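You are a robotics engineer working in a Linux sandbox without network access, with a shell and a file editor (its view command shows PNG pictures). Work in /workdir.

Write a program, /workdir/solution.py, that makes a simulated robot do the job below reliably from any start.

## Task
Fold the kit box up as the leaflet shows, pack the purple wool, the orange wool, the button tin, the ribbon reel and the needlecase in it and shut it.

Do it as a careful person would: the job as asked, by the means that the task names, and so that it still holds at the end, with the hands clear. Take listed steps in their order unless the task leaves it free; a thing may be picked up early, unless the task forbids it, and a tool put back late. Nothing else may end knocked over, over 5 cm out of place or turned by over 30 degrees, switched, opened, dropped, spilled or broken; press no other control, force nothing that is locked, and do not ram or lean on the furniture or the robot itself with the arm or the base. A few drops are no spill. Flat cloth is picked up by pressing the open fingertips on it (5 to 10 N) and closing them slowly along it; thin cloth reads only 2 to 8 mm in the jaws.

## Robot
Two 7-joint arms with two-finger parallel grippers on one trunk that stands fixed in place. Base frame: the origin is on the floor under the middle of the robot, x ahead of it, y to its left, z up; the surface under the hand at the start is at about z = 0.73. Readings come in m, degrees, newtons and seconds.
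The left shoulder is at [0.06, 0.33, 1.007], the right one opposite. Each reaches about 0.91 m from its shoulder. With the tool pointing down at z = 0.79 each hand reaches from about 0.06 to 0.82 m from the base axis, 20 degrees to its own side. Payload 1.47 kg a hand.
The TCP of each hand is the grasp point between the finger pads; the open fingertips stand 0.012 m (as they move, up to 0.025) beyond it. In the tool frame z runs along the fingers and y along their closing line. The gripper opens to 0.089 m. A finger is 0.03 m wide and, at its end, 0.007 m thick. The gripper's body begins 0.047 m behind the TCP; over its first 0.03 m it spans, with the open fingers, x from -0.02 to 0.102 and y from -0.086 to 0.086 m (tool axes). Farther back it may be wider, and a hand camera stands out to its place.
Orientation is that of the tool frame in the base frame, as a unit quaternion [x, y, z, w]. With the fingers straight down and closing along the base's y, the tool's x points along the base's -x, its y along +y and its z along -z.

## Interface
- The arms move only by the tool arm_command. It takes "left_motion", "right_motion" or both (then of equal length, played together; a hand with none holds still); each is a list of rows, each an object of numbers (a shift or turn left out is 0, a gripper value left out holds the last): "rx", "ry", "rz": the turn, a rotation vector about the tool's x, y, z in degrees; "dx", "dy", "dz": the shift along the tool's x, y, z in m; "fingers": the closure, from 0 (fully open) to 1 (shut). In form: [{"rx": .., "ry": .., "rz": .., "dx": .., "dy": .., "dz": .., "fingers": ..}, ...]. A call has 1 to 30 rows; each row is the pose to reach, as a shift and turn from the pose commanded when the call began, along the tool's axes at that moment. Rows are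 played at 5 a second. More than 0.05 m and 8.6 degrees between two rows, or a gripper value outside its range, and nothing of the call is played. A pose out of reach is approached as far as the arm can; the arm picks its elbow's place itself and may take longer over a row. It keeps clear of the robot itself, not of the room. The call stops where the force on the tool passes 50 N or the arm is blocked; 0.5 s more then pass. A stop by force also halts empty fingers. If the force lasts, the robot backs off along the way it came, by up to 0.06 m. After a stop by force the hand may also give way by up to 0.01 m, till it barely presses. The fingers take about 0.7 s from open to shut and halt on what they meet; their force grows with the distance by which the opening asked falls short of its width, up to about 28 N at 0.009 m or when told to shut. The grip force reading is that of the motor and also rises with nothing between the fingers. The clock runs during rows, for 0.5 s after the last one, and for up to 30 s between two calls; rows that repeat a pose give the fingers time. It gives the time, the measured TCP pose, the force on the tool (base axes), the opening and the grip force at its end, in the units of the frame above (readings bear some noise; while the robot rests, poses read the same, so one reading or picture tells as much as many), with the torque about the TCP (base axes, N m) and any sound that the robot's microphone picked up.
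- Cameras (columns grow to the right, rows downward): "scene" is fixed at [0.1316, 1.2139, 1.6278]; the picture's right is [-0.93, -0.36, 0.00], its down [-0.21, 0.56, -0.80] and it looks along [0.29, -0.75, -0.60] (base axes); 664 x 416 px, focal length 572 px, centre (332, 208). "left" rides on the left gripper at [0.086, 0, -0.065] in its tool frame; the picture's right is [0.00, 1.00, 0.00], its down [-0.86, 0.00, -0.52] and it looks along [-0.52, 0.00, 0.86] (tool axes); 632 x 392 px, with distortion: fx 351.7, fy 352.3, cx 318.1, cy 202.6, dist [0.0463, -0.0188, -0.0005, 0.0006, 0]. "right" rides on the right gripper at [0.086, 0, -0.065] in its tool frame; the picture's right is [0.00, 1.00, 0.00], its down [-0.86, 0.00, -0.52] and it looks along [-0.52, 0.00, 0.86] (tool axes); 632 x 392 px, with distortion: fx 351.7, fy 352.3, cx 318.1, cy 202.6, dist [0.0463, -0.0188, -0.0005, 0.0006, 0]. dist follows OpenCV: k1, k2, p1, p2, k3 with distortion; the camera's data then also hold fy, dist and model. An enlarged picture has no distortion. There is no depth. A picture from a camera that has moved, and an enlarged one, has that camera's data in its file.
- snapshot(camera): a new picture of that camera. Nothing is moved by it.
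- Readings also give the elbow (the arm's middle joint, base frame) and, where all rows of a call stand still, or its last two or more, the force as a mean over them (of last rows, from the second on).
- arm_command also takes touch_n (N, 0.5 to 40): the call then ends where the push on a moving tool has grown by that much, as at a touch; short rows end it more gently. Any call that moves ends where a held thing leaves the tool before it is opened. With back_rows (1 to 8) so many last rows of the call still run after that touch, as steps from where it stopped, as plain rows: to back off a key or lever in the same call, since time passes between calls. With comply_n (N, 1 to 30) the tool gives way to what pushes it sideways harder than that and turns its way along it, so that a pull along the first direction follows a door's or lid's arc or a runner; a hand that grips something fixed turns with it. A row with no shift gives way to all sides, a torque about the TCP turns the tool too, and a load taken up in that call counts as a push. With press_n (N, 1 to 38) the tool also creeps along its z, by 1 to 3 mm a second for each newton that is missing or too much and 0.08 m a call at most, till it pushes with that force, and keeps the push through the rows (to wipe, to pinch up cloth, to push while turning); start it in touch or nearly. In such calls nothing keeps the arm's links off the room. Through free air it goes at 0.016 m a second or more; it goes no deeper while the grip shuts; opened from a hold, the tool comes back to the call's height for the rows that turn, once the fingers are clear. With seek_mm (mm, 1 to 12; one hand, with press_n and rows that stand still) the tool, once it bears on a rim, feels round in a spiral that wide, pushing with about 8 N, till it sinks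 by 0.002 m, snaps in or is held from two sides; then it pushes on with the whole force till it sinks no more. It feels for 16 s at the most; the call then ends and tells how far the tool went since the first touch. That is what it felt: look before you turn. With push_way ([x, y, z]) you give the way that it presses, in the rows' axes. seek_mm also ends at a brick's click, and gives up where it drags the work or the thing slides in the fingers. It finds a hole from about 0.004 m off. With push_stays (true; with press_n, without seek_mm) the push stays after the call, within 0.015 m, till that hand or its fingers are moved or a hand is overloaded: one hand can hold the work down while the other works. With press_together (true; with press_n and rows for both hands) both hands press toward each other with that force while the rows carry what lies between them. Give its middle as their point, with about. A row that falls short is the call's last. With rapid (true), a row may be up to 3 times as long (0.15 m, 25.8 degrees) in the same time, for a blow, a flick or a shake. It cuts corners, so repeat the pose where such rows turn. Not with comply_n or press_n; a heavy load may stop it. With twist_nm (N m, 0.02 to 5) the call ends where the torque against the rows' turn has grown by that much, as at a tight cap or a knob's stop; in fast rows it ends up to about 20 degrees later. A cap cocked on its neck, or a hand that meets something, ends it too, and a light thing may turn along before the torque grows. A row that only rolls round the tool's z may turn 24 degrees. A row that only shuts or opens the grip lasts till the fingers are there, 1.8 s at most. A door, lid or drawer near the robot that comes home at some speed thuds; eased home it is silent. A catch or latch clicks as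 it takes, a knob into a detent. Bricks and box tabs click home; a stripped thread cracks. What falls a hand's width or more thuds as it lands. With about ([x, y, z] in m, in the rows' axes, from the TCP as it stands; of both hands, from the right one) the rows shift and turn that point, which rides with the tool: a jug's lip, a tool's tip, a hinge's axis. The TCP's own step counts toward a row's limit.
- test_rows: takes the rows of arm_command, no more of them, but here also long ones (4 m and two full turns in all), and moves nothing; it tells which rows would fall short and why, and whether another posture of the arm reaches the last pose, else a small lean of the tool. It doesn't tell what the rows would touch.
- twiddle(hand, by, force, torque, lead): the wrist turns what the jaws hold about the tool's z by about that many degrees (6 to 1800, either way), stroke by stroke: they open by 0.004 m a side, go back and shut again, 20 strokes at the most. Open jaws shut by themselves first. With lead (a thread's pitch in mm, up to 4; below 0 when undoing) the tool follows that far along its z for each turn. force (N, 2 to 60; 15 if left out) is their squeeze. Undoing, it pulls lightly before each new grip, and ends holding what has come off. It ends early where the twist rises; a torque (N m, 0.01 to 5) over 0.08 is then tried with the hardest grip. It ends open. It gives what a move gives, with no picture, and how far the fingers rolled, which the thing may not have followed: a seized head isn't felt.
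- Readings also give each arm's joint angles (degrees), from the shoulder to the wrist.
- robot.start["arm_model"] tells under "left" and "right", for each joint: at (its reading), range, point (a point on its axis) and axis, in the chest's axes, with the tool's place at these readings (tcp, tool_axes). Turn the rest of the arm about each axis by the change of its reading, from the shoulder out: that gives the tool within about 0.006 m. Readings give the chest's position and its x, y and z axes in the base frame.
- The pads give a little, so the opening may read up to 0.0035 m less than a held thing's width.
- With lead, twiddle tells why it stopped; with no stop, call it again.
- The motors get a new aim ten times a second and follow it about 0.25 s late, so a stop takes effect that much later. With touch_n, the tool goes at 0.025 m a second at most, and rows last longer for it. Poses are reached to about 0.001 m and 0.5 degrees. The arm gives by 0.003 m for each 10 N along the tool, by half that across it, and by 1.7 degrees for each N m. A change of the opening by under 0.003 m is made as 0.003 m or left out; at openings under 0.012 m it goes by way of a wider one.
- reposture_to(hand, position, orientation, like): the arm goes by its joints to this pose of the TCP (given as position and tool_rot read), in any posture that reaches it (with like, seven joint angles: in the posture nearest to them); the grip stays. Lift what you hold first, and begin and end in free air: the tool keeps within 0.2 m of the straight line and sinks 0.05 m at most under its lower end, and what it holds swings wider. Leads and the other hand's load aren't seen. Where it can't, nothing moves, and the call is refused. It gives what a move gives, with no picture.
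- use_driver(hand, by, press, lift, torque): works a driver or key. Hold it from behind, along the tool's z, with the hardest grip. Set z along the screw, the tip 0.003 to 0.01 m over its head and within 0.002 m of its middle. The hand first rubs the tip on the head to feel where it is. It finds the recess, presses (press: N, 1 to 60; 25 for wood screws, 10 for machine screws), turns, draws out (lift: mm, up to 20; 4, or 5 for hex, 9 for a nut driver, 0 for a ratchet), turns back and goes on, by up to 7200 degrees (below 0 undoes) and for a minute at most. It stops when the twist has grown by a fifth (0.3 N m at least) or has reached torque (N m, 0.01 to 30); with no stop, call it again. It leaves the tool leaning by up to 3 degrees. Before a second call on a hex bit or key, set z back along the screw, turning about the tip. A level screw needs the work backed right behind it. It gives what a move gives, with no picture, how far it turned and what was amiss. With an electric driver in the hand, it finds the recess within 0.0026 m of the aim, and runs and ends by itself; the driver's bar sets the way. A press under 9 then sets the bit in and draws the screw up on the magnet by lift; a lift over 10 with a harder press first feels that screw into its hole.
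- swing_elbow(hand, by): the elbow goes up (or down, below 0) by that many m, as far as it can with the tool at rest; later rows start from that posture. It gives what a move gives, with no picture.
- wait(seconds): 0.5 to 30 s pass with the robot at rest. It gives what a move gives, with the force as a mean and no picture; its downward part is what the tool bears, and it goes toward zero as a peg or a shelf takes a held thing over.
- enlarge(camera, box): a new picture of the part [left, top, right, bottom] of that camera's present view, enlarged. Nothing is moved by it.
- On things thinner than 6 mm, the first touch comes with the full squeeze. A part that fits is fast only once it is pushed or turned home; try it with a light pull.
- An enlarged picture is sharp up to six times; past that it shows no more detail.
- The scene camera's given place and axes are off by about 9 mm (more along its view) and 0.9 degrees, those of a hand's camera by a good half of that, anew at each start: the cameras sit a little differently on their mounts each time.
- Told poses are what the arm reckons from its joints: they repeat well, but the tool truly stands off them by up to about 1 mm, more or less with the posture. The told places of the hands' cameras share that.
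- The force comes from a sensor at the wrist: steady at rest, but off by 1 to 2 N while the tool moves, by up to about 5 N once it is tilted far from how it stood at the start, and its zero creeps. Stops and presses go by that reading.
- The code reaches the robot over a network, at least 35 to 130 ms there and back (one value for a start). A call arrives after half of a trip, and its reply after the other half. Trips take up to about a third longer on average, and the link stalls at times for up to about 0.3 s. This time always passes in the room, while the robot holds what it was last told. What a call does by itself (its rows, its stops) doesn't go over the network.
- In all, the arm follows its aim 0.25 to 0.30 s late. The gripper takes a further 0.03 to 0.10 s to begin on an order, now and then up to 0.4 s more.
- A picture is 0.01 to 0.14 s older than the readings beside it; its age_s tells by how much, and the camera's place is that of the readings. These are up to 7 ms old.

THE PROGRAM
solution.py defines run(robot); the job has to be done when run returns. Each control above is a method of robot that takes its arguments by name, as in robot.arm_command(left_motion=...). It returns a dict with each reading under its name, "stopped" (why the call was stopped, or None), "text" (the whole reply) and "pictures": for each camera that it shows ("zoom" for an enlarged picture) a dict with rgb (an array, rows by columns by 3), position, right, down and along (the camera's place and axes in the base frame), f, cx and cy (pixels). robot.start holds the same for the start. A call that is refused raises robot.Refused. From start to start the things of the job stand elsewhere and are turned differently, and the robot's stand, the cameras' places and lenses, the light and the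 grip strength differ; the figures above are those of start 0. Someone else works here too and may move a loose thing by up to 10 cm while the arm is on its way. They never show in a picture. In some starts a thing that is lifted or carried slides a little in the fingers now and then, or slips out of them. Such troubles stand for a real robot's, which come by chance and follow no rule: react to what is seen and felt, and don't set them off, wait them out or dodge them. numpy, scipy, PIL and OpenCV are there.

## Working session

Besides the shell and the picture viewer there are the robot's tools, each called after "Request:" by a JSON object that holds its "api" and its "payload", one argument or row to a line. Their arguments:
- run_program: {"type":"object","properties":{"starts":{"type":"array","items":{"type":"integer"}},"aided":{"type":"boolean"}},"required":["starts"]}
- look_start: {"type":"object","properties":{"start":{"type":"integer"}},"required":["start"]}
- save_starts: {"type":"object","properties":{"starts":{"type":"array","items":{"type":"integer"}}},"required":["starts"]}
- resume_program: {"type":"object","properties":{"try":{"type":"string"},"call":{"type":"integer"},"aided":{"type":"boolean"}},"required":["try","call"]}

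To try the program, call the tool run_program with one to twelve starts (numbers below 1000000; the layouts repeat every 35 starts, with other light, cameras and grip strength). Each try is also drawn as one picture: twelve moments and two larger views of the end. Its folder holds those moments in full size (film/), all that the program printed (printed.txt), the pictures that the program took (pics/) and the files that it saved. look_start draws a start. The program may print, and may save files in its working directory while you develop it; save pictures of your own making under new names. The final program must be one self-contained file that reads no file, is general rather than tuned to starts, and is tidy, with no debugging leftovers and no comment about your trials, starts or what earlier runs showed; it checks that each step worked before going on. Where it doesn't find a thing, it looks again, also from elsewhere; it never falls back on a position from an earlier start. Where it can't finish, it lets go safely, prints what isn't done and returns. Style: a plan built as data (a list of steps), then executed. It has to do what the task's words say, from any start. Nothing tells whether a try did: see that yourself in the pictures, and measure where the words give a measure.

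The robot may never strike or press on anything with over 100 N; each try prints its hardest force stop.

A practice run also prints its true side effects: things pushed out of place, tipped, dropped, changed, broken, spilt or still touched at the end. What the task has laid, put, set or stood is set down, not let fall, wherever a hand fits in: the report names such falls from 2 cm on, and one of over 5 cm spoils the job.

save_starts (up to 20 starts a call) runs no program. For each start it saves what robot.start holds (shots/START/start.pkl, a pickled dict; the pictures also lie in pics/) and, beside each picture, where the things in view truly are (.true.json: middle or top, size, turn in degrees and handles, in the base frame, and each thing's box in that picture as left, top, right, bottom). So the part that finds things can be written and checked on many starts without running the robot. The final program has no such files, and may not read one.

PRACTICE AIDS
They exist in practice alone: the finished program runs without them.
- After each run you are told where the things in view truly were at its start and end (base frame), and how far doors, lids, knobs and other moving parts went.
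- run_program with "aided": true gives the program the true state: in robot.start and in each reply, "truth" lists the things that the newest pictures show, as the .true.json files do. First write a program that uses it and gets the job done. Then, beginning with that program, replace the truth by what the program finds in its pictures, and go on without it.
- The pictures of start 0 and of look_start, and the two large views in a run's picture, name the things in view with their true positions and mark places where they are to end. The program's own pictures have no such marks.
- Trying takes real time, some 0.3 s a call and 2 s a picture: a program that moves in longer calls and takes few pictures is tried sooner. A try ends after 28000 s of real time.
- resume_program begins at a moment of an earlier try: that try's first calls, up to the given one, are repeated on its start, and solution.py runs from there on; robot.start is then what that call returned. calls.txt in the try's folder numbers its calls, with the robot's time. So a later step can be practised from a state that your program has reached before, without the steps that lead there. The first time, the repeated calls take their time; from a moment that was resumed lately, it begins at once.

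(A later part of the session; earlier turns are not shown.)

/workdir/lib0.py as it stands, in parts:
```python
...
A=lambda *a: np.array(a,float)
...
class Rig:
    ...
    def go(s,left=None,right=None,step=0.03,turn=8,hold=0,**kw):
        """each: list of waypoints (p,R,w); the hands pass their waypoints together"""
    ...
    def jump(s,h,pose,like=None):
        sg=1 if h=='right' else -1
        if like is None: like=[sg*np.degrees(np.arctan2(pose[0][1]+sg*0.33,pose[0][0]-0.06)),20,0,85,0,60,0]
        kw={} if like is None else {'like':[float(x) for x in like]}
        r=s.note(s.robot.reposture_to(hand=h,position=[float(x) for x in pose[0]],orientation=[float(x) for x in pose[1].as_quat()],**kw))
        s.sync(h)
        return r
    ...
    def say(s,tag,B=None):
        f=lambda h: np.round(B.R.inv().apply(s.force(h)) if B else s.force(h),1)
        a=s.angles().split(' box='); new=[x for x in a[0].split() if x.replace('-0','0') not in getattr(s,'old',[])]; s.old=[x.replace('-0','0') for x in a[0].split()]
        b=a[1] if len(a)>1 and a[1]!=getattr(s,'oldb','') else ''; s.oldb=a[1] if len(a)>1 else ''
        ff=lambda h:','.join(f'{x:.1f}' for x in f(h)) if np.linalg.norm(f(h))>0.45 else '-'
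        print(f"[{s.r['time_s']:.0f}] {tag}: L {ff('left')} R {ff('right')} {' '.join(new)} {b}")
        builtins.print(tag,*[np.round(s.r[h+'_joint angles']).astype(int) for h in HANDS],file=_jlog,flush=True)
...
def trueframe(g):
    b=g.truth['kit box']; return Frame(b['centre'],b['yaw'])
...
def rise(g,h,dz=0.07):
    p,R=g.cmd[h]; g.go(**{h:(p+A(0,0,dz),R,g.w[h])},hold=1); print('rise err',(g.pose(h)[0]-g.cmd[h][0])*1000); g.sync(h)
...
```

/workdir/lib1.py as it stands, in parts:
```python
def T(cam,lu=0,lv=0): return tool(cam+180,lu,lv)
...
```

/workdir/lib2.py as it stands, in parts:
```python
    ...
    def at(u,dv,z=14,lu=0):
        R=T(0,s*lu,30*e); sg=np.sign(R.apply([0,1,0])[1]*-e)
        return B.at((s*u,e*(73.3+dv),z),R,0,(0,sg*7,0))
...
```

```bash
cd /workdir && cat lib2.py && cat e2.py && cat e1.py && cat last.sh mk.sh
```

```text
def way(g,h,B,d):
    return [float(x) for x in g.cmd[h][1].inv().apply(B.R.apply(A(*d)/np.linalg.norm(d)))]
def lift(g,h,C,comp=6,amax=65,first=11):
    B=C.B; L=C.L
    g.go(**{h:[C.at(L+7,70,80,3),C.at(L+7,7,80,3)]})
    goal=C.at(L+7,-5,80,3)
    g.go(**{h:goal},touch_n=2,step=0.003)
    z=-5+(g.pose(h)[0][2]-goal[0][2])*1000; print('table',round(z,1)); z-=2.0
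    r=L-comp
    g.go(**{h:[C.at(L+5,z,80,3),C.at(r,z,80,3)]},step=0.004,hold=1); g.say('edge',B)
    arc=lambda a: C.at(r*np.cos(a),z+r*np.sin(a),80,3)
    g.go(**{h:[arc(a) for a in np.linspace(0,(first+2)/r,7)[1:]]}); g.say('lift1',B)
    g.go(**{h:[C.at(L+4,first,80,3),C.at(L+5,z+1,80,3),C.at(L+2,z,80,3)]},step=0.004); g.say('down',B)
    g.go(**{h:[C.at(r,z,80,3)]},step=0.004,hold=1); g.say('edge2',B)
    g.go(**{h:[arc(a) for a in np.radians(list(range(2,20,2))+list(range(20,amax+1,5)))]}); g.say('lifted',B)
def over(g,h,C,amax=160,force=26,dwell=25):
    B=C.B; L=C.L; rho=0.75*L
    def arc(a):
        t=np.radians(a); return C.at(rho*np.cos(t)+1.5*np.sin(t),1.5+rho*np.sin(t)-1.5*np.cos(t))
    g.go(**{h:[arc(x) for x in np.linspace(90,amax,7)]},step=0.007); g.say('arc',B)
    g.go(**{h:arc(amax)},hold=dwell,press_n=force,push_way=way(g,h,B,(*(-0.3*C.n),-1))); g.say('pressed',B)
    g.go(**{h:[arc(x) for x in np.linspace(amax,80,6)[1:]]+[C.at(20,45),C.at(20,85)]},hold=1); g.say('released',B)
    g.sync(h)
def ear(g,h,B,s,e,dwell=15):
    def at(u,dv,z=14,lu=0):
        R=T(0,s*lu,30*e); sg=np.sign(R.apply([0,1,0])[1]*-e)
        return B.at((s*u,e*(73.3+dv),z),R,0,(0,sg*7,0))
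    g.go(**{h:[at(165,26,85,8),at(165,26,14,8)]}); g.say('ear start',B)
    g.go(**{h:[at(135,38,14,8),at(100,42,14,8),at(77,34,14,8)]},step=0.014); g.say('ear a',B)
    g.go(**{h:[at(58,15,14,2),at(53,-3,14,-3),at(53,-28,14,-8),at(62,-37,14,-8)]},step=0.012,hold=1+dwell); g.say('ear c',B)
    g.go(**{h:[at(50,-25,14,-8),at(50,-3,14,-3),at(50,22),at(50,22,85)]},step=0.02); g.say('ear off',B)
def precrease(g,h,B):
    C=Crease(B,(0,-76.5),(0,-1),102,0)
    def top(phi,rho=38):
        t=np.radians(phi); return (-2-rho*np.sin(t)+2*np.cos(t),52+rho*np.cos(t)+2*np.sin(t))
    g.go(**{h:[C.at(22,88,50,8),C.at(*top(0),35,12)]},step=0.008,hold=1); g.say('90',B)
    for seg in ((15,30,45),(60,75)):
        g.go(**{h:[C.at(*top(p),30,12) for p in seg]},hold=1); g.say(f'pre {seg[-1]}',B)
    g.snap(h)
    g.go(**{h:[C.at(*top(p),30,12) for p in (60,45,30,15)]+[C.at(20,92,30,12),C.at(60,105,30,20)]},step=0.012); g.say('pre off',B)
def snd(r): return [l for l in r['text'].split('\n') if 'heard' in l]
def lift(g,h,C,comp=6,amax=65,w=80):
    B=C.B; L=C.L
    g.go(**{h:[C.at(L+7,70,w,3),C.at(L+7,7,w,3)]})
    goal=C.at(L+7,-5,w,3)
    g.go(**{h:goal},touch_n=2,step=0.003)
    z=-5+(g.pose(h)[0][2]-goal[0][2])*1000; print('table',round(z,1)); z-=2.0
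    r=L-comp
    g.go(**{h:[C.at(L+5,z,w,3),C.at(r,z,w,3)]},step=0.004,hold=1); g.say('edge',B)
    arc=lambda a: C.at(r*np.cos(a),z+r*np.sin(a),w,3)
    g.go(**{h:[arc(a) for a in np.radians(list(range(2,20,2))+list(range(20,amax+1,5)))]}); g.say('lifted',B)
def over2(g,h,C,amax=160,dwell=0,w=80,lean=0):
    B=C.B; L=C.L; rho=0.75*L
    def arc(a):
        t=np.radians(a); return C.at(rho*np.cos(t)+1.5*np.sin(t),1.5+rho*np.sin(t)-1.5*np.cos(t),w,lean)
    g.go(**{h:[arc(x) for x in np.linspace(90,amax,9)]},step=0.007,hold=1+dwell); g.say('arc',B)
    g.go(**{h:[arc(x) for x in np.linspace(amax,80,6)[1:]]+[C.at(20,45,w,lean),C.at(20,85,w,lean)]},hold=1); g.say('released',B)
def s_backears(g):
    B=trueframe(g)
    g.go(right=[B.at((0,-73,75),T(0),30),B.at((0,-73,22),T(0),30)]); g.go(right=B.at((0,-73,22),T(0),0),hold=2); g.say('grip',B)
    rise(g,'left',0.11)
    C=Frame((0.49,0.08),-5)
    g.go(right=[Frame(B.c+(C.c-B.c)*t,B.yaw+(C.yaw-B.yaw)*t).at((0,-73,22),T(0),0) for t in np.linspace(0,1,12)[1:]],hold=1); g.say('moved',C)
    B=C
    if type(g.robot).__name__=='Mock': g.robot.truth[0].update(centre=[0.49,0.08,0.731],yaw=-5)
    g.jump('left',B.at((150,110,110),T(0,8,30),0))
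    ear(g,'left',B,1,1); ear(g,'left',B,-1,1)
def s_wings(g):
    B=trueframe(g)
    g.go(right=[B.at((0,-73,22),T(0),30),B.at((0,-73,110),T(0),30)])
    g.jump('left',B.at((100,260,110),T(90),80))
    g.jump('right',B.at((0,100,130),T(-90,0,-25),0))
    hold(g,B,'right',(0,160),T(-90,0,-25),35); g.say('hold',B)
    for s in (1,-1):
        C=Crease(B,(92*s,222),(s,0),41,90)
        lift(g,'left',C,6); over2(g,'left',C,165)
def s_flap(g):
    B=trueframe(g)
    C=Crease(B,(0,268.7),(0,1),40.3,0)
    g.jump('left',C.at(47,90,30,3))
    lift(g,'left',C,6,w=30); over2(g,'left',C,185,25,w=20,lean=15)
    g.zoom(B.p(0,150,30),0.45)
def lift(g,h,C,force=10,amax=65,w=80,z0=None):
    B=C.B; L=C.L; r=L-force/2
    for k in range(3):
        g.go(**{h:[C.at(L+7,max(70,L*np.sin(np.radians(amax))),w,3),C.at(L+7,7,w,3)]})
        goal=C.at(L+7,-5,w,3)
        g.go(**{h:goal},touch_n=2,step=0.003)
        z=-5+(g.pose(h)[0][2]-goal[0][2])*1000; print('table',round(z,1)); z-=2.0
        g.go(**{h:[C.at(L+5,z,w,3),C.at(L,z,w,3)]},step=0.004)
        g.go(**{h:C.at(L,z,w,3)},hold=6,press_n=force,push_way=way(g,h,B,(*-C.n,0))); g.say('edge',B)
        arc=lambda a: C.at(r*np.cos(a),z+r*np.sin(a),w,3)
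        g.cmd[h]=arc(0)[:2]
        g.go(**{h:[arc(a) for a in np.radians([1.5,3.5,6,9,12,16]+list(range(20,amax+1,5)))]}); g.say('lifted',B)
        if np.linalg.norm(g.force(h))>3 or type(g.robot).__name__=='Mock': return
        g.sync(h)
def edge(B,uvz,R,d):
    t=R.inv().apply(A(*d)); sg=lambda x: 0 if abs(x)<1e-3 else np.sign(x)
    return B.at(uvz,R,0,(15*sg(t[0]),7*sg(t[1]),0))
def lidpt(a1,a2,s=120):
    t1=np.radians(a1); t=np.radians(a1+a2)
    return (0,76.5+49.1*np.cos(t1)+s*np.cos(t)+1.5*np.sin(t),1.5+49.1*np.sin(t1)+s*np.sin(t)-1.5*np.cos(t))
def s_back(g):
    B=trueframe(g)
    rise(g,'right',0.13)
    g.jump('right',B.at((0,-73,110),T(0),30))
    g.go(right=[B.at((0,-73,22),T(0),30)]); g.go(right=B.at((0,-73,22),T(0),0),hold=2); g.say('grip',B)
    C=Crease(B,(0,76.5),(0,1),193.7,0)
    g.jump('left',C.at(200,120,30,3))
    lift(g,'left',C,8,50,30)
    g.go(left=[C.at(140,152,30,10),C.at(200,130,30,25),C.at(230,80,0,50)],step=0.02,hold=1); g.sync('left'); g.say('lid rest',B)
    P=lambda p,l=50: edge(B,p,T(0,0,l),(0,-1,0))
    g.go(left=[P((0,290,55)),P((0,240,70))]+[P(lidpt(a,0)) for a in range(40,91,10)]+[P(lidpt(90,4))],step=0.02,hold=1); g.say('back up',B)
    g.go(left=[P(lidpt(a,0)) for a in range(80,29,-10)],hold=1); g.say('back rest',B)
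def s_close(g):
    B=trueframe(g)
    R=T(-90,0,-8); g.go(right=edge(B,(0,-72,90),R,(0,1,0)))
    g.go(right=[edge(B,(0,-72,58),R,(0,1,0))]);  g.go(right=[edge(B,(0,-72,52),R,(0,1,0))],step=0.003)
    g.go(right=g.cmd['right']+(0,),hold=8,press_n=20,push_stays=True,comply_n=1,push_way=way(g,'right',B,(0,0,-1))); g.sync('right'); g.say('top hold',B)
    def P(a1,a2,l=50):
        t=np.radians(a1+a2); return edge(B,lidpt(a1,a2,105),T(0,0,l),(0,-np.sin(t),np.cos(t)))
    g.go(left=[P(a,0) for a in range(30,91,10)]+[P(90,a) for a in (10,20,30)],step=0.02,hold=1); g.say('lid 30',B)
    for a,l in ((45,42),(55,36),(65,30),(72,26),(78,24),(84,22),(90,22),(92,22)):
        g.go(left=P(90,a,l),step=0.008,hold=1); g.say(f'lid {a}',B)
        if a in(65,78): g.snap('left')
    g.go(left=P(90,92,22),hold=15); g.say('dwelt',B)
    for a in (86,78,60):
        g.go(left=P(90,a,22),step=0.008,hold=1); g.say(f'off {a}',B)
    rise(g,'right',0.08); g.note(g.robot.wait(seconds=3)); g.say('end',B); g.zoom(B.p(0,0,30),0.4)
def s_back(g,s=WS if 'WS' in globals() else 1):
    B=trueframe(g)
    rise(g,'right',0.13)
    R=T(-90,0,-30)
    g.go(right=B.at((-35*s,-15,130),R,0))
    hold(g,B,'right',(-35*s,-15),R,25); g.say('hold',B)
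    def W(a,w,back=0):
        t=np.radians(a); r=125; d=20
        R=T(-90,0,50-a); p=A(92*s,76.5+r*np.cos(t)-d*np.sin(t),1.5+r*np.sin(t)+d*np.cos(t))
        return B.at(p-R.apply([0,0,back]),R,w)
    g.jump('left',W(0,36,90))
    g.go(left=W(0,36)); g.go(left=W(0,0),hold=1); g.say(f'grip {g.r["left_opening"]}',B)
    g.go(left=[W(a,0) for a in range(6,91,6)]+[W(92,0)],hold=5); g.say('back up',B)
    g.go(left=[W(a,0) for a in range(86,49,-6)],hold=1); g.say('back down',B)
    g.go(left=[W(50,30),W(50,30),W(50,30,90)],hold=1); g.say('back rest',B)
    g.go(left=[B.at((92*s,300,260),T(-90,0,10),30)]); g.say('away',B)
s_close0=s_close
def unhold(g,h,dz=0.08):
    g.sync(h); g.go(**{h:g.cmd[h]+(0,)},hold=5,press_n=1,comply_n=1,push_way=[float(x) for x in g.cmd[h][1].inv().apply([0,0,-1.])]); g.say('eased'); g.sync(h); rise(g,h,dz)
RP=T(-90,0,55)
def pushpose(B,a1,a2,s=110):
    t=np.radians(a1+a2); n=A(0,np.sin(t),-np.cos(t))
    return B.at(A(*lidpt(a1,a2,s))+n*15*abs(RP.apply([1,0,0])@n),RP,0)
def s_close(g):
    B=trueframe(g)
    g.jump('left',B.at((0,300,60),RP,0))
    unhold(g,'right',0.11); g.say('free',B); B=trueframe(g)
    R=T(-90,0,-8); g.go(right=edge(B,(0,-72,90),R,(0,1,0)))
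    g.go(right=[edge(B,(0,-72,58),R,(0,1,0))]);  g.go(right=[edge(B,(0,-72,52),R,(0,1,0))],step=0.003)
    g.go(right=g.cmd['right']+(0,),hold=8,press_n=20,push_stays=True,comply_n=1,push_way=way(g,'right',B,(0,0,-1))); g.sync('right'); g.say('top hold',B)
    P=lambda a1,a2: pushpose(B,a1,a2)
    g.go(left=[B.at((0,295,19),RP,0),B.at((0,240,19),RP,0)]+[P(a,0) for a in range(20,91,10)],step=0.02,hold=1); g.say('lid 0',B)
    for a in (15,30,45,55,65,72,78,84,90,92):
        g.go(left=P(90,a),step=0.008,hold=1); g.say(f'lid {a}',B)
        if a in(65,78): g.snap('left')
    g.go(left=P(90,92),hold=15); g.say('dwelt',B)
    for a in (86,78,60):
        g.go(left=P(90,a),step=0.008,hold=1); g.say(f'off {a}',B)
    unhold(g,'right',0.08); g.note(g.robot.wait(seconds=3)); g.say('end',B); g.zoom(B.p(0,0,30),0.4)
def s_wings2(g):
    B=trueframe(g)
    for s in (1,-1):
        C=Crease(B,(92*s,222),(s,0),41,90)
        lift(g,'left',C); over2(g,'left',C,184); g.sync('left')
def s_flap(g):
    B=trueframe(g)
    C=Crease(B,(0,268.7),(0,1),40.3,0)
    g.jump('left',C.at(47,90,30,3))
    lift(g,'left',C,w=30); over2(g,'left',C,118,0,w=30,lean=15); g.sync('left')
def s_back(g,s=1):
    B=trueframe(g)
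    unhold(g,'right',0.13); B=trueframe(g)
    R=T(-90,0,-30)
    g.go(right=B.at((-35*s,-15,130),R,0))
    hold(g,B,'right',(-35*s,-15),R,25); g.say('hold',B); B=trueframe(g)
    def W(a,w,back=0):
        t=np.radians(a); r=125; d=20
        R=T(-90,0,50-a); p=A(92*s,76.5+r*np.cos(t)-d*np.sin(t),1.5+r*np.sin(t)+d*np.cos(t))
        return B.at(p-R.apply([0,0,back]),R,w)
    g.jump('left',W(0,36,90))
    g.go(left=W(0,36)); g.go(left=W(0,0),hold=1); g.say(f'grip {g.r["left_opening"]}',B)
    g.go(left=[W(a,0) for a in range(6,91,6)]+[W(94,0)],hold=14); g.say('back up',B)
    g.go(left=[W(a,0) for a in range(86,49,-6)],hold=1); g.say('back down',B)
    g.go(left=[W(50,30),W(50,30),W(50,30,90)],hold=1); g.say('back rest',B)
    g.go(left=[B.at((92*s,320,260),T(-90,0,10),30)]); g.say('away',B)
def tipA(B,p,lean,w,n):
    """the fingertip on the front side rests on a face with the outward normal n at p"""
    R=T(0,0,lean); y=R.apply([0,1,0]); sg=-np.sign(y[1])
    out=7 if sg*y@n<0 else (0 if w>0 else -7)
    return B.at(p,R,w,(0,sg*(w/2+out),0))
def s_close(g):
    B=trueframe(g)
    g.jump('left',B.at((0,320,70),T(0,0,50),0))
    unhold(g,'right',0.11); g.say('free',B); B=trueframe(g)
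    R=T(-90,0,-20); top=lambda z: B.at((0,-77.5,z),R,0,(-9,0,0))
    g.go(right=[top(100),top(58)]);  g.go(right=[top(52)],step=0.003)
    g.go(right=g.cmd['right']+(0,),hold=8,press_n=18,push_stays=True,comply_n=1,push_way=way(g,'right',B,(0,0,-1))); g.sync('right'); g.say('top hold',B)
    B=trueframe(g)
    def P(a1,a2,s,lean,w=0):
        t=np.radians(a1+a2); return tipA(B,lidpt(a1,a2,s),lean,w,A(0,np.sin(t),-np.cos(t)))
    g.go(left=[B.at((0,300,45),T(0,0,50),0)]+[P(a,0,120,50) for a in range(20,91,10)]+[P(90,10,100,50),P(90,22,85,48),P(90,35,80,45),P(90,48,80,36)],step=0.02,hold=1); g.say('lid 48',B)
    g.go(left=[P(90,48,80,32,30),P(90,52,80,30,60),P(90,58,80,27,86)],hold=1); g.say('lid open',B)
    def S(beta,w=80):
        b=np.radians(beta); lam=b+np.arcsin((11.7*np.cos(b)-2*np.sin(b))/w)
        R=T(0,0,np.degrees(lam)); sg=np.sign(R.apply([0,1,0])[1])
        return B.at((0,78.5,40.4),R,w,(0,sg*w/2,0))
    g.go(left=[S(30,86),S(30)],step=0.006,turn=3,hold=1); g.say('lid straddle',B)
    unhold(g,'right',0.003)
    def F(beta,phi,rho=26,over=0,lean=8):
        b=np.radians(beta); d=np.radians(phi-beta)
        p=(0,76.5-143.1*np.cos(b)-rho*np.cos(d)-1.5*np.sin(d)+over,50.6+143.1*np.sin(b)-rho*np.sin(d)+1.5*np.cos(d))
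        return edge(B,p,T(-90,0,-lean),(0,1,0))
    g.go(right=[edge(B,(0,-112,62),T(-90,0,-20),(0,1,0)),edge(B,(0,-112,125),T(-90,0,-12),(0,1,0)),F(30,35)],hold=1); g.say('flap start',B)
    g.go(left=S(24),right=F(24,45),step=0.006,hold=1); g.say('lid 24',B); g.snap('right')
    for phi,ov,lean in ((60,0,8),(75,1,6),(90,3,4),(105,5,2),(114,7,1)):
        g.go(right=F(24,phi,26,ov,lean),step=0.004,hold=1); g.say(f'flap {phi}',B)
    g.snap('right')
    for beta in (20,16,12):
        g.go(left=S(beta),right=F(beta,90+beta,26,7,1),step=0.004,hold=1); g.say(f'in {beta}',B)
    g.go(right=[edge(B,(0,-80,60),T(-90,0,-1),(0,1,0)),edge(B,(0,-110,90),T(-90,0,-10),(0,1,0))],step=0.008,hold=1); g.say('right off',B)
    for beta in (6,0,-4):
        g.go(left=S(beta),step=0.004,turn=2,hold=1); g.say(f'in {beta}',B)
    g.go(left=S(-4),hold=15); g.say('dwelt',B)
    g.go(left=[S(4,80),S(10,88)],step=0.004,turn=2,hold=1); g.say('ease',B)
    rise(g,'left',0.08); g.say('off',B); g.note(g.robot.wait(seconds=10)); g.say('end',B); g.zoom(B.p(0,0,30),0.4)
def s_pre(g):
    B=trueframe(g)
    g.jump('left',B.at((100,260,110),T(90),80))
    g.jump('right',B.at((0,160,90),T(-90,0,-25),0)); hold(g,B,'right',(0,160),T(-90,0,-25),35); g.say('pre')
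STAGES=[s_pre,s_wings2,s_flap,s_back,s_close]; FROM=1
def s_hold(g):
    B=trueframe(g)
    g.jump('left',B.at((100,30,100),T(90),80)); g.jump('right',B.at((0,-50,70),T(-90,0,-25),0))
    hold(g,B,'right',(0,-50),T(-90,0,-25),35); g.say('hold',B)
def s_sides(g):
    for s in (1,-1):
        C=Crease(trueframe(g),(96.5*s,0),(s,0),48.5,90)
        lift(g,'left',C,6); over(g,'left',C)
def s_front(g):
    B=trueframe(g); C=Crease(B,(0,-76.5),(0,-1),102,0)
    lift(g,'right',C,4.5,65,16); g.snap('right')
def s_roll(g):
    B=trueframe(g)
    precrease(g,'right',B); roll(g,'right',B)
STAGES=[s_hold,s_sides,s_ears,s_front,s_roll]; FROM=4
#!/bin/bash
cd /workdir; d=$(ls -d runs/* | tail -1); echo $d; cut -c1-${1:-260} $d/log.txt; date +%T
#!/bin/bash
cd /workdir; cat lib0.py "$@" > solution.py; python3 -m py_compile solution.py
```

Request:
{"api": "resume_program", "payload": {
  "try": "040_start8",
  "call": 102,
  "aided": true
}}

```text
start 8: the program ran to its end; ended at 286 s after 35 calls; force stops 1, the hardest at 50 N; side effects: kit box is still touched; picture: runs/045_start8/film.png
truly, at the start (base frame, m): kit box middle [0.447, 0.132, 0.731], turned 24.0 degrees; purple wool middle [0.614, -0.101, 0.739], turned 137.0 degrees; kit box inside top [0.446, 0.134, 0.733], turned 24.0 degrees; orange wool middle [0.764, -0.165, 0.739], turned -13.0 degrees; button tin middle [0.55, -0.238, 0.739], turned 137.0 degrees; ribbon reel middle [0.687, -0.264, 0.738], turned 145.0 degrees; needlecase middle [0.83, -0.079, 0.738], turned 155.0 degrees; kit box front wall middle [0.488, 0.039, 0.731], turned to -0.0 degrees (shut 90.0, open 0.0); kit box wall top middle [0.499, 0.014, 0.731], turned to -0.0 degrees (shut 90.0, open 0.0); kit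 box left side middle [0.336, 0.083, 0.731], turned to 0.0 degrees (shut 90.0, open 0.0); kit box back wall middle [0.406, 0.225, 0.731], turned to -0.0 degrees (shut 90.0, open 0.0); kit box right side middle [0.558, 0.181, 0.731], turned to 0.0 degrees (shut 90.0, open 0.0); kit box inner wall middle [0.51, -0.011, 0.731], turned to -0.0 degrees (shut 90.0, open 0.0); kit box left front ear middle [0.377, -0.01, 0.731], turned to -0.0 degrees (shut 90.0, open 0.0); kit box right front ear middle [0.599, 0.087, 0.731], turned to -0.0 degrees (shut 90.0, open 0.0); kit box left back ear middle [0.296, 0.176, 0.731], turned to 0.0 degrees (shut 90.0, open 0.0)
truly, at the end (base frame, m): kit box middle [0.478, 0.058, 0.731], turned -4.0 degrees; purple wool middle [0.614, -0.101, 0.739], turned 137.0 degrees; kit box inside top [0.478, 0.06, 0.733], turned -4.0 degrees; orange wool middle [0.764, -0.165, 0.739], turned -13.0 degrees; ribbon reel middle [0.687, -0.264, 0.738], turned 145.0 degrees; needlecase middle [0.83, -0.079, 0.738], turned 155.0 degrees; kit box left side middle [0.382, 0.066, 0.756], turned to 90.4 degrees (shut 90.0, open 0.0); kit box inner wall middle [0.473, -0.011, 0.757], turned to 90.9 degrees (shut 90.0, open 0.0); kit box right lid wing middle [0.596, 0.25, 0.747], turned to 56.4 degrees (shut 90.0, open 0.0); kit box left back ear middle [0.415, 0.138, 0.756], turned to 86.3 degrees (shut 90.0, open 0.0); kit box wall top middle [0.472, -0.015, 0.781], turned to 88.3 degrees (shut 90.0, open 0.0); kit box front wall middle [0.472, -0.018, 0.756], turned to 89.4 degrees (shut 90.0, open 0.0); kit box back wall middle [0.486, 0.159, 0.732], turned to 0.0 degrees (shut 90.0, open 0.0); kit box right back ear middle [0.553, 0.129, 0.756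], turned to 84.6 degrees (shut 90.0, open 0.0); kit box lid flap middle [0.5, 0.338, 0.748], turned to 53.8 degrees (shut 90.0, open 0.0); kit box right side middle [0.574, 0.051, 0.756], turned to 90.5 degrees (shut 90.0, open 0.0)
truly, parts that move: kit box front wall turns from 90 (shut) to 0 (open) degrees: -0 at the start, -0 to 89.9 on the way, 89.4 at the end; kit box wall top turns from 90 (shut) to 0 (open) degrees: -0 at the start, -0 to 88.7 on the way, 88.3 at the end; kit box left side turns from 90 (shut) to 0 (open) degrees: 0 at the start, 0 to 90.5 on the way, 90.4 at the end; kit box back wall turns from 90 (shut) to 0 (open) degrees: -0 at the start, -0.2 to 0.4 on the way, 0 at the end; kit box right side turns from 90 (shut) to 0 (open) degrees: 0 at the start, 0 to 90.5 on the way, 90.5 at the end; kit box inner wall turns from 90 (shut) to 0 (open) degrees: -0 at the start, -0 to 91.9 on the way, 90.9 at the end; kit box left front ear turns from 90 (shut) to 0 (open) degrees: -0 at the start, -0 to 89.6 on the way, 89.6 at the end; kit box right front ear turns from 90 (shut) to 0 (open) degrees: -0 at the start, -0 to 89.6 on the way, 89.6 at the end
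```

```bash
cd /workdir && ./last.sh 200
```

```text
runs/045_start8
== s_wings2
table 0.4
[223] edge: L 7.5,0.9,0.4 R -0.8,-0.2,33.8 BW=-0 LBE=87 LLW=0 LS=90 L=0 LF=0 RBE=85 RLW=2 RS=90 [0.493, 0.081, 0.732] -5.0 tilt 0
[227] lifted: L 7.1,0.4,4.2 R -0.9,-0.2,33.6 IW=91 RLW=62 
[230] arc: L 8.3,-0.6,8.2 R -3.2,-2.2,33.8 RLW=172 
[232] released: L - R -0.8,-0.1,34.0 RLW=89 
table 0.5
[240] edge: L -7.6,-0.0,8.5 R -0.5,0.3,33.4  
STOP stopped in row 4 (left hand): the held thing left 
[245] lifted: L -12.1,0.0,10.5 R -0.1,0.6,33.0 LLW=56 
[248] arc: L -17.4,-0.5,16.9 R 4.6,3.8,32.9 LLW=172 
[251] released: L - R -1.9,-1.2,35.2 LLW=90 
== s_flap
table 1.4
[260] edge: L 0.1,8.0,2.6 R -1.8,-1.1,35.3  
STOP stopped in row 4 (left hand): the held thing left 
[264] lifted: L -1.4,8.4,6.6 R -1.5,-0.8,34.9 LF=59 
[267] arc: L -1.2,1.5,5.7 R -1.5,-1.0,35.0 LF=106 
[270] released: L - R -1.9,-1.2,35.3 LF=54 
== s_back
[272] eased: L - R 1.9,2.5,11.5  [0.489, 0.077, 0.731] -5.0 tilt 0
rise err [-1.  -0.3 -2.1]
[281] hold: L - R -2.8,-1.6,20.8 FW=89 LFE=90 RFE=90 WT=88 [0.49, 0.078, 0.731] -5.0 tilt 0
stopped in row 4 (right hand): the force on the tool passed its limit at 50 N (the readings are from after the stop); the commanded pose is now the measured one
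: print('==',f.__name__); f(g)
                                                ~^^^
  File "solution.py", line 434, in s_back
    g.go(left=W(0,36)); g.go(left=W(0,0),hold=1); g.say(f'grip {g.r["left_opening"]}',B)
    ~~~~^^^^^^^^^^^^^^
  File "solution.py", line 73, in go
    return s.rows(out,**kw)
           ~~~~~~^^^^^^^^^^
  File "solution.py", line 48, in rows
    if 'force' in r['stopped'] and 'touch_n' not in kw: print(r['stopped']); raise RuntimeError('force')
                                                                             ^^^^^^^^^^^^^^^^^^^^^^^^^^^
RuntimeError: force

12:53:00
```

```bash
cd /workdir && ls runs/045_start8/pics runs/045_start8/film | head -60; tail -8 runs/045_start8/calls.txt | cut -c1-250; cat runs/045_start8/joints.txt | tail -3; python3 mont.py -1 2 700 last3
```

```text
runs/045_start8/film:
00_169s.png
01_180s.png
02_190s.png
03_203s.png
04_214s.png
05_227s.png
06_240s.png
07_254s.png
08_267s.png
09_285s.png
10_286s.png
11_286s.png

runs/045_start8/pics:
177_left.json
177_left.png
178_right.json
178_right.png
179_scene.json
179_scene.png
130 277.5 s arm_command
131 278.9 s arm_command
132 281.3 s arm_command
133 284.5 s reposture_to
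134 286.1 s arm_command
135 286.1 s snapshot
136 286.2 s snapshot
137 286.2 s snapshot
released [-10  11   1 125  19  49 -28] [ 77  64 -43  75  74  48 104]
eased [-10  11   1 125  19  49 -28] [ 77  63 -43  75  72  49 106]
hold [-10  11   1 125  19  49 -28] [ 83  39 -45 119  90  42  68]
/workdir/runs/045_start8 3
```

View /workdir/runs/045_start8/film.png

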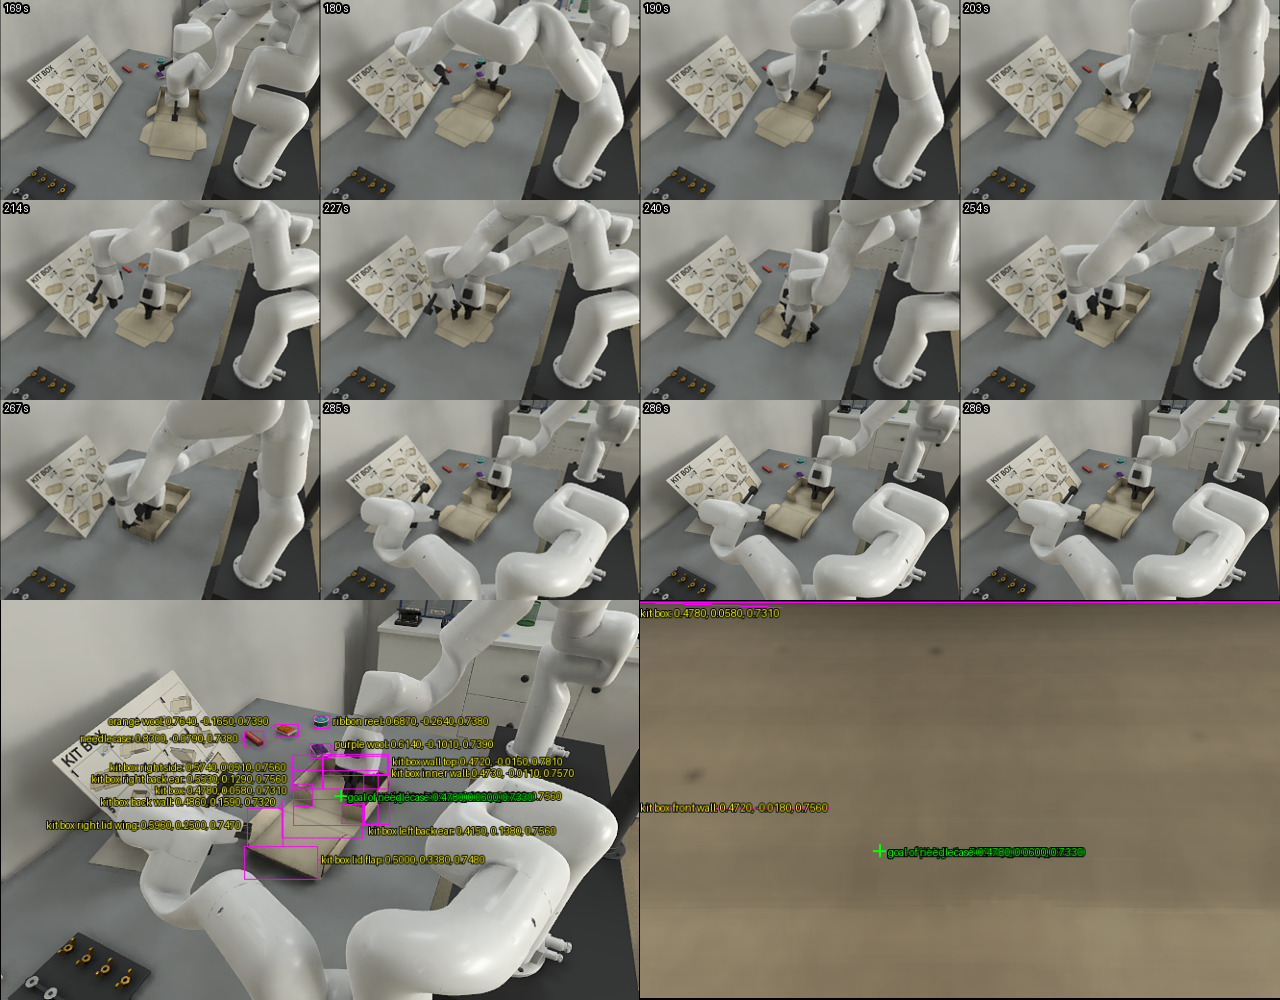

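View /workdir/pics/m.png

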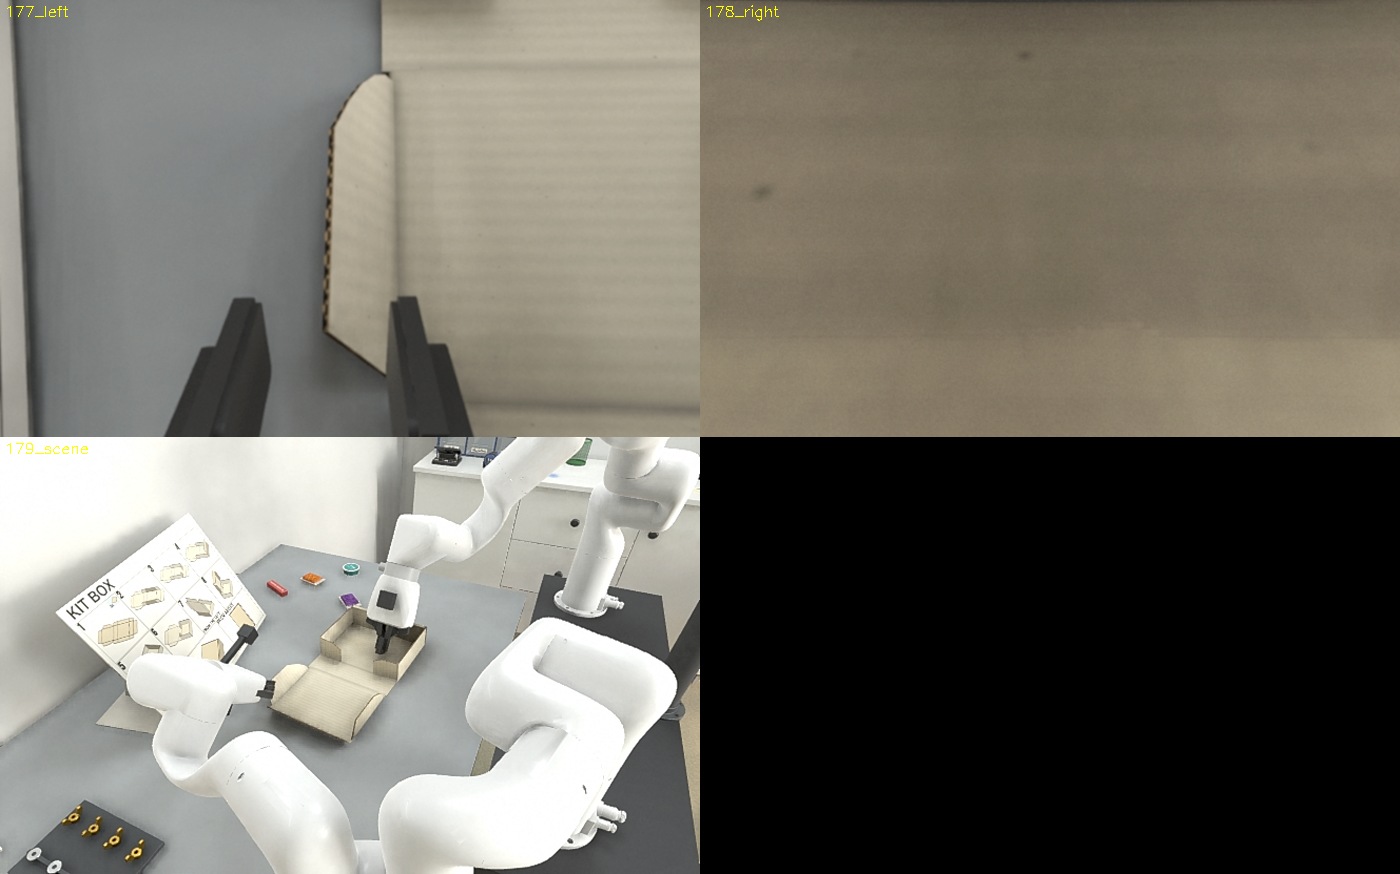

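```bash
cd /workdir && cat >> lib2.py <<'EOF'
def s_back2(g,s=1):
    B=trueframe(g)
    def W(a,w,back=0):
        t=np.radians(a); r=125; d=20
        R=T(-90,0,50-a); p=A(92*s,76.5+r*np.cos(t)-d*np.sin(t),1.5+r*np.sin(t)+d*np.cos(t))
        return B.at(p-R.apply([0,0,back]),R,w)
    g.say('begin',B)
    rise(g,'left',0.06); g.say('risen',B)
    g.jump('left',W(0,36,150)); g.say('jumped',B)
    g.go(left=W(0,36,50)); g.say('near',B)
    g.go(left=W(0,36)); g.say('at',B); g.go(left=W(0,0),hold=1); g.say(f'grip {g.r["left_opening"]}',B)
    g.go(left=[W(a,0) for a in range(6,91,6)]+[W(94,0)],hold=14); g.say('back up',B)
    g.go(left=[W(a,0) for a in range(86,49,-6)],hold=1); g.say('back down',B)
    g.go(left=[W(50,30),W(50,30),W(50,30,90)],hold=1); g.say('back rest',B)
    g.go(left=[B.at((92*s,320,260),T(-90,0,10),30)]); g.say('away',B)
EOF
cat > e2.py <<'EOF'
STAGES=[s_back2,s_close]; FROM=0
EOF
./mk.sh lib1.py lib2.py e2.py
```

```text
(no output)
```

Request:
{"api": "resume_program", "payload": {
  "try": "045_start8",
  "call": 132,
  "aided": true
}}

```text
start 8: the program ran to its end; ended at 367 s after 42 calls; force stops 0; side effects: none; picture: runs/046_start8/film.png
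truly, at the start (base frame, m): kit box middle [0.447, 0.132, 0.731], turned 24.0 degrees; purple wool middle [0.614, -0.101, 0.739], turned 137.0 degrees; kit box inside top [0.446, 0.134, 0.733], turned 24.0 degrees; orange wool middle [0.764, -0.165, 0.739], turned -13.0 degrees; button tin middle [0.55, -0.238, 0.739], turned 137.0 degrees; ribbon reel middle [0.687, -0.264, 0.738], turned 145.0 degrees; needlecase middle [0.83, -0.079, 0.738], turned 155.0 degrees; kit box front wall middle [0.488, 0.039, 0.731], turned to -0.0 degrees (shut 90.0, open 0.0); kit box wall top middle [0.499, 0.014, 0.731], turned to -0.0 degrees (shut 90.0, open 0.0); kit box left side middle [0.336, 0.083, 0.731], turned to 0.0 degrees (shut 90.0, open 0.0); kit box back wall middle [0.406, 0.225, 0.731], turned to -0.0 degrees (shut 90.0, open 0.0); kit box right side middle [0.558, 0.181, 0.731], turned to 0.0 degrees (shut 90.0, open 0.0); kit box inner wall middle [0.51, -0.011, 0.731], turned to -0.0 degrees (shut 90.0, open 0.0); kit box left front ear middle [0.377, -0.01, 0.731], turned to -0.0 degrees (shut 90.0, open 0.0); kit box right front ear middle [0.599, 0.087, 0.731], turned to -0.0 degrees (shut 90.0, open 0.0); kit box left back ear middle [0.296, 0.176, 0.731], turned to 0.0 degrees (shut 90.0, open 0.0)
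truly, at the end (base frame, m): kit box middle [0.487, 0.072, 0.731], turned -5.0 degrees; purple wool middle [0.614, -0.101, 0.739], turned 137.0 degrees; orange wool middle [0.764, -0.165, 0.739], turned -13.0 degrees; button tin middle [0.55, -0.238, 0.739], turned 137.0 degrees; needlecase middle [0.83, -0.079, 0.738], turned 155.0 degrees; kit box wall top middle [0.481, -0.001, 0.781], turned to 88.6 degrees (shut 90.0, open 0.0); kit box front wall middle [0.481, -0.004, 0.756], turned to 89.4 degrees (shut 90.0, open 0.0); kit box inner wall middle [0.481, 0.003, 0.757], turned to 90.6 degrees (shut 90.0, open 0.0); kit box lid flap middle [0.482, 0.007, 0.754], turned to 84.9 degrees (shut 90.0, open 0.0); kit box lid middle [0.488, 0.079, 0.778], turned to 94.8 degrees (shut 90.0, open 0.0); kit box back wall middle [0.494, 0.15, 0.756], turned to 87.6 degrees (shut 90.0, open 0.0); kit box left back ear middle [0.425, 0.151, 0.756], turned to 89.5 degrees (shut 90.0, open 0.0); kit box left lid wing middle [0.396, 0.085, 0.759], turned to 89.0 degrees (shut 90.0, open 0.0); kit box right lid wing middle [0.58, 0.069, 0.759], turned to 88.2 degrees (shut 90.0, open 0.0); kit box left side middle [0.391, 0.08, 0.756], turned to 90.4 degrees (shut 90.0, open 0.0); kit box right side middle [0.583, 0.064, 0.756], turned to 90.2 degrees (shut 90.0, open 0.0)
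truly, parts that move: kit box front wall turns from 90 (shut) to 0 (open) degrees: -0 at the start, -0 to 89.4 on the way, 89.4 at the end; kit box wall top turns from 90 (shut) to 0 (open) degrees: -0 at the start, -0 to 88.6 on the way, 88.6 at the end; kit box left side turns from 90 (shut) to 0 (open) degrees: 0 at the start, 0 to 90.5 on the way, 90.4 at the end; kit box back wall turns from 90 (shut) to 0 (open) degrees: -0 at the start, -0.2 to 90.5 on the way, 87.6 at the end; kit box right side turns from 90 (shut) to 0 (open) degrees: 0 at the start, 0 to 90.2 on the way, 90.2 at the end; kit box inner wall turns from 90 (shut) to 0 (open) degrees: -0 at the start, -0 to 90.9 on the way, 90.6 at the end; kit box left front ear turns from 90 (shut) to 0 (open) degrees: -0 at the start, -0 to -0 on the way, -0 at the end; kit box right front ear turns from 90 (shut) to 0 (open) degrees: -0 at the start, -0 to -0 on the way, -0 at the end
```

```bash
cd /workdir && ./last.sh 200
```

```text
runs/046_start8
== s_back2
[281] begin: L - R -2.8,-1.6,20.8 BW=0 IW=91 LBE=87 LLW=90 LS=90 L=-0 LF=54 RBE=85 RLW=89 WT=88 [0.49, 0.078, 0.731] -5.0 tilt 0
rise err [-0.1  0.2  0. ]
[282] risen: L - R -1.3,-0.3,24.5  
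[286] jumped: L - R -1.1,-0.1,24.4  
[288] near: L - R -1.3,-0.1,24.4  
[289] at: L 0.2,0.5,0.9 R -0.7,0.5,23.6  
[291] grip 0.003: L 0.9,-0.3,-0.0 R -1.2,-0.2,24.5 RLW=90 
[298] back up: L 0.1,2.1,2.5 R -1.2,-0.1,24.3 BW=90 LBE=90 L=4 RBE=90 
[300] back down: L 1.5,2.3,2.5 R -1.3,-0.7,24.6 BW=49 LBE=87 L=1 RBE=87 
[302] back rest: L - R -1.1,0.0,24.2 BW=39 L=0 RBE=86 RLW=89 
[305] away: L - R -1.2,-0.1,24.3  
== s_close
[309] eased: L - R 0.9,0.9,5.6  [0.487, 0.076, 0.731] -5.0 tilt 0
rise err [ 0.2  0.3 -0.1]
[311] free: L - R -0.6,0.0,-0.3  
[316] top hold: L - R -2.4,-1.4,15.6 BW=38 [0.488, 0.076, 0.731] -5.0 tilt 0
[322] lid 48: L 0.9,1.5,1.0 R -0.6,-1.4,17.0 BW=90 LBE=90 L=47 RBE=90 [0.488, 0.076, 0.732] -5.0 tilt 0
[323] lid open: L 0.4,0.0,1.7 R -0.9,-1.5,17.1 L=56 WT=89 [0.488, 0.076, 0.731] -5.0 tilt 0
[325] lid straddle: L 0.0,-0.1,1.5 R -0.8,-1.6,17.0 L=59 
[327] eased: L -0.4,0.3,1.3 R 0.5,-1.3,3.4  [0.488, 0.077, 0.731] -5.0 tilt 0
rise err [ 0.2 -0.3 -0.3]
[330] flap start: L 0.3,0.1,1.1 R -0.6,-0.3,0.0 L=58 [0.488, 0.076, 0.731] -5.0 tilt 0
[332] lid 24: L - R -0.3,-0.1,0.8 L=64 [0.488, 0.074, 0.731] -5.0 tilt 0
[334] flap 60: L - R -0.5,-0.0,0.6 FW=89 L=65 LF=59 RS=90 [0.488, 0.077, 0.731] -5.0 tilt 0
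[335] flap 75: L 0.1,1.5,-0.4 R 0.0,-1.7,1.0 L=66 LF=73 [0.488, 0.078, 0.731] -5.0 tilt 0
[336] flap 90: L -0.1,2.6,0.1 R -0.1,-3.1,0.7 BW=89 LF=89 
[338] flap 105: L -0.3,3.3,0.5 R -0.8,-3.9,0.7 LF=105 
[339] flap 114: L -0.4,3.6,0.6 R 0.3,-3.8,0.4 LF=116 
[340] in 20: L -0.0,3.7,1.4 R 0.1,-3.5,0.7 L=70 LF=112 
[342] in 16: L -0.8,3.6,1.8 R -0.5,-3.6,0.7 L=74 LF=108 
[343] in 12: L 0.6,4.3,0.7 R -0.7,-4.2,0.6 BW=88 L=79 LF=104 
[346] right off: L 0.0,1.0,1.7 R -0.5,0.1,-0.1 BW=87 LBE=89 L=80 LF=93 [0.487, 0.075, 0.731] -5.0 tilt 0
[347] in 6: L 1.0,-0.8,2.4 R -0.6,0.0,0.0 LLW=89 L=85 LF=92 RLW=88 [0.488, 0.073, 0.731] -5.0 tilt 0
[348] in 0: L -0.2,-0.1,0.5 R -0.7,0.0,0.0 L=92 LF=88 [0.487, 0.073, 0.731] -5.0 tilt 0
[350] in -4: L 0.9,0.4,1.3 R -0.6,0.0,-0.2 BW=88 LBE=90 L=95 LF=85 [0.487, 0.072, 0.731] -5.0 tilt 0
[353] dwelt: L 1.0,0.5,1.5 R -0.5,0.0,-0.1  
[355] ease: L - R -0.6,0.0,-0.1  
rise err [-0.7012  0.4813  0.4938]
[357] off: L - R -0.5,-0.0,0.0  
[367] end: L - R -0.6,0.1,0.1  
12:58:02
```

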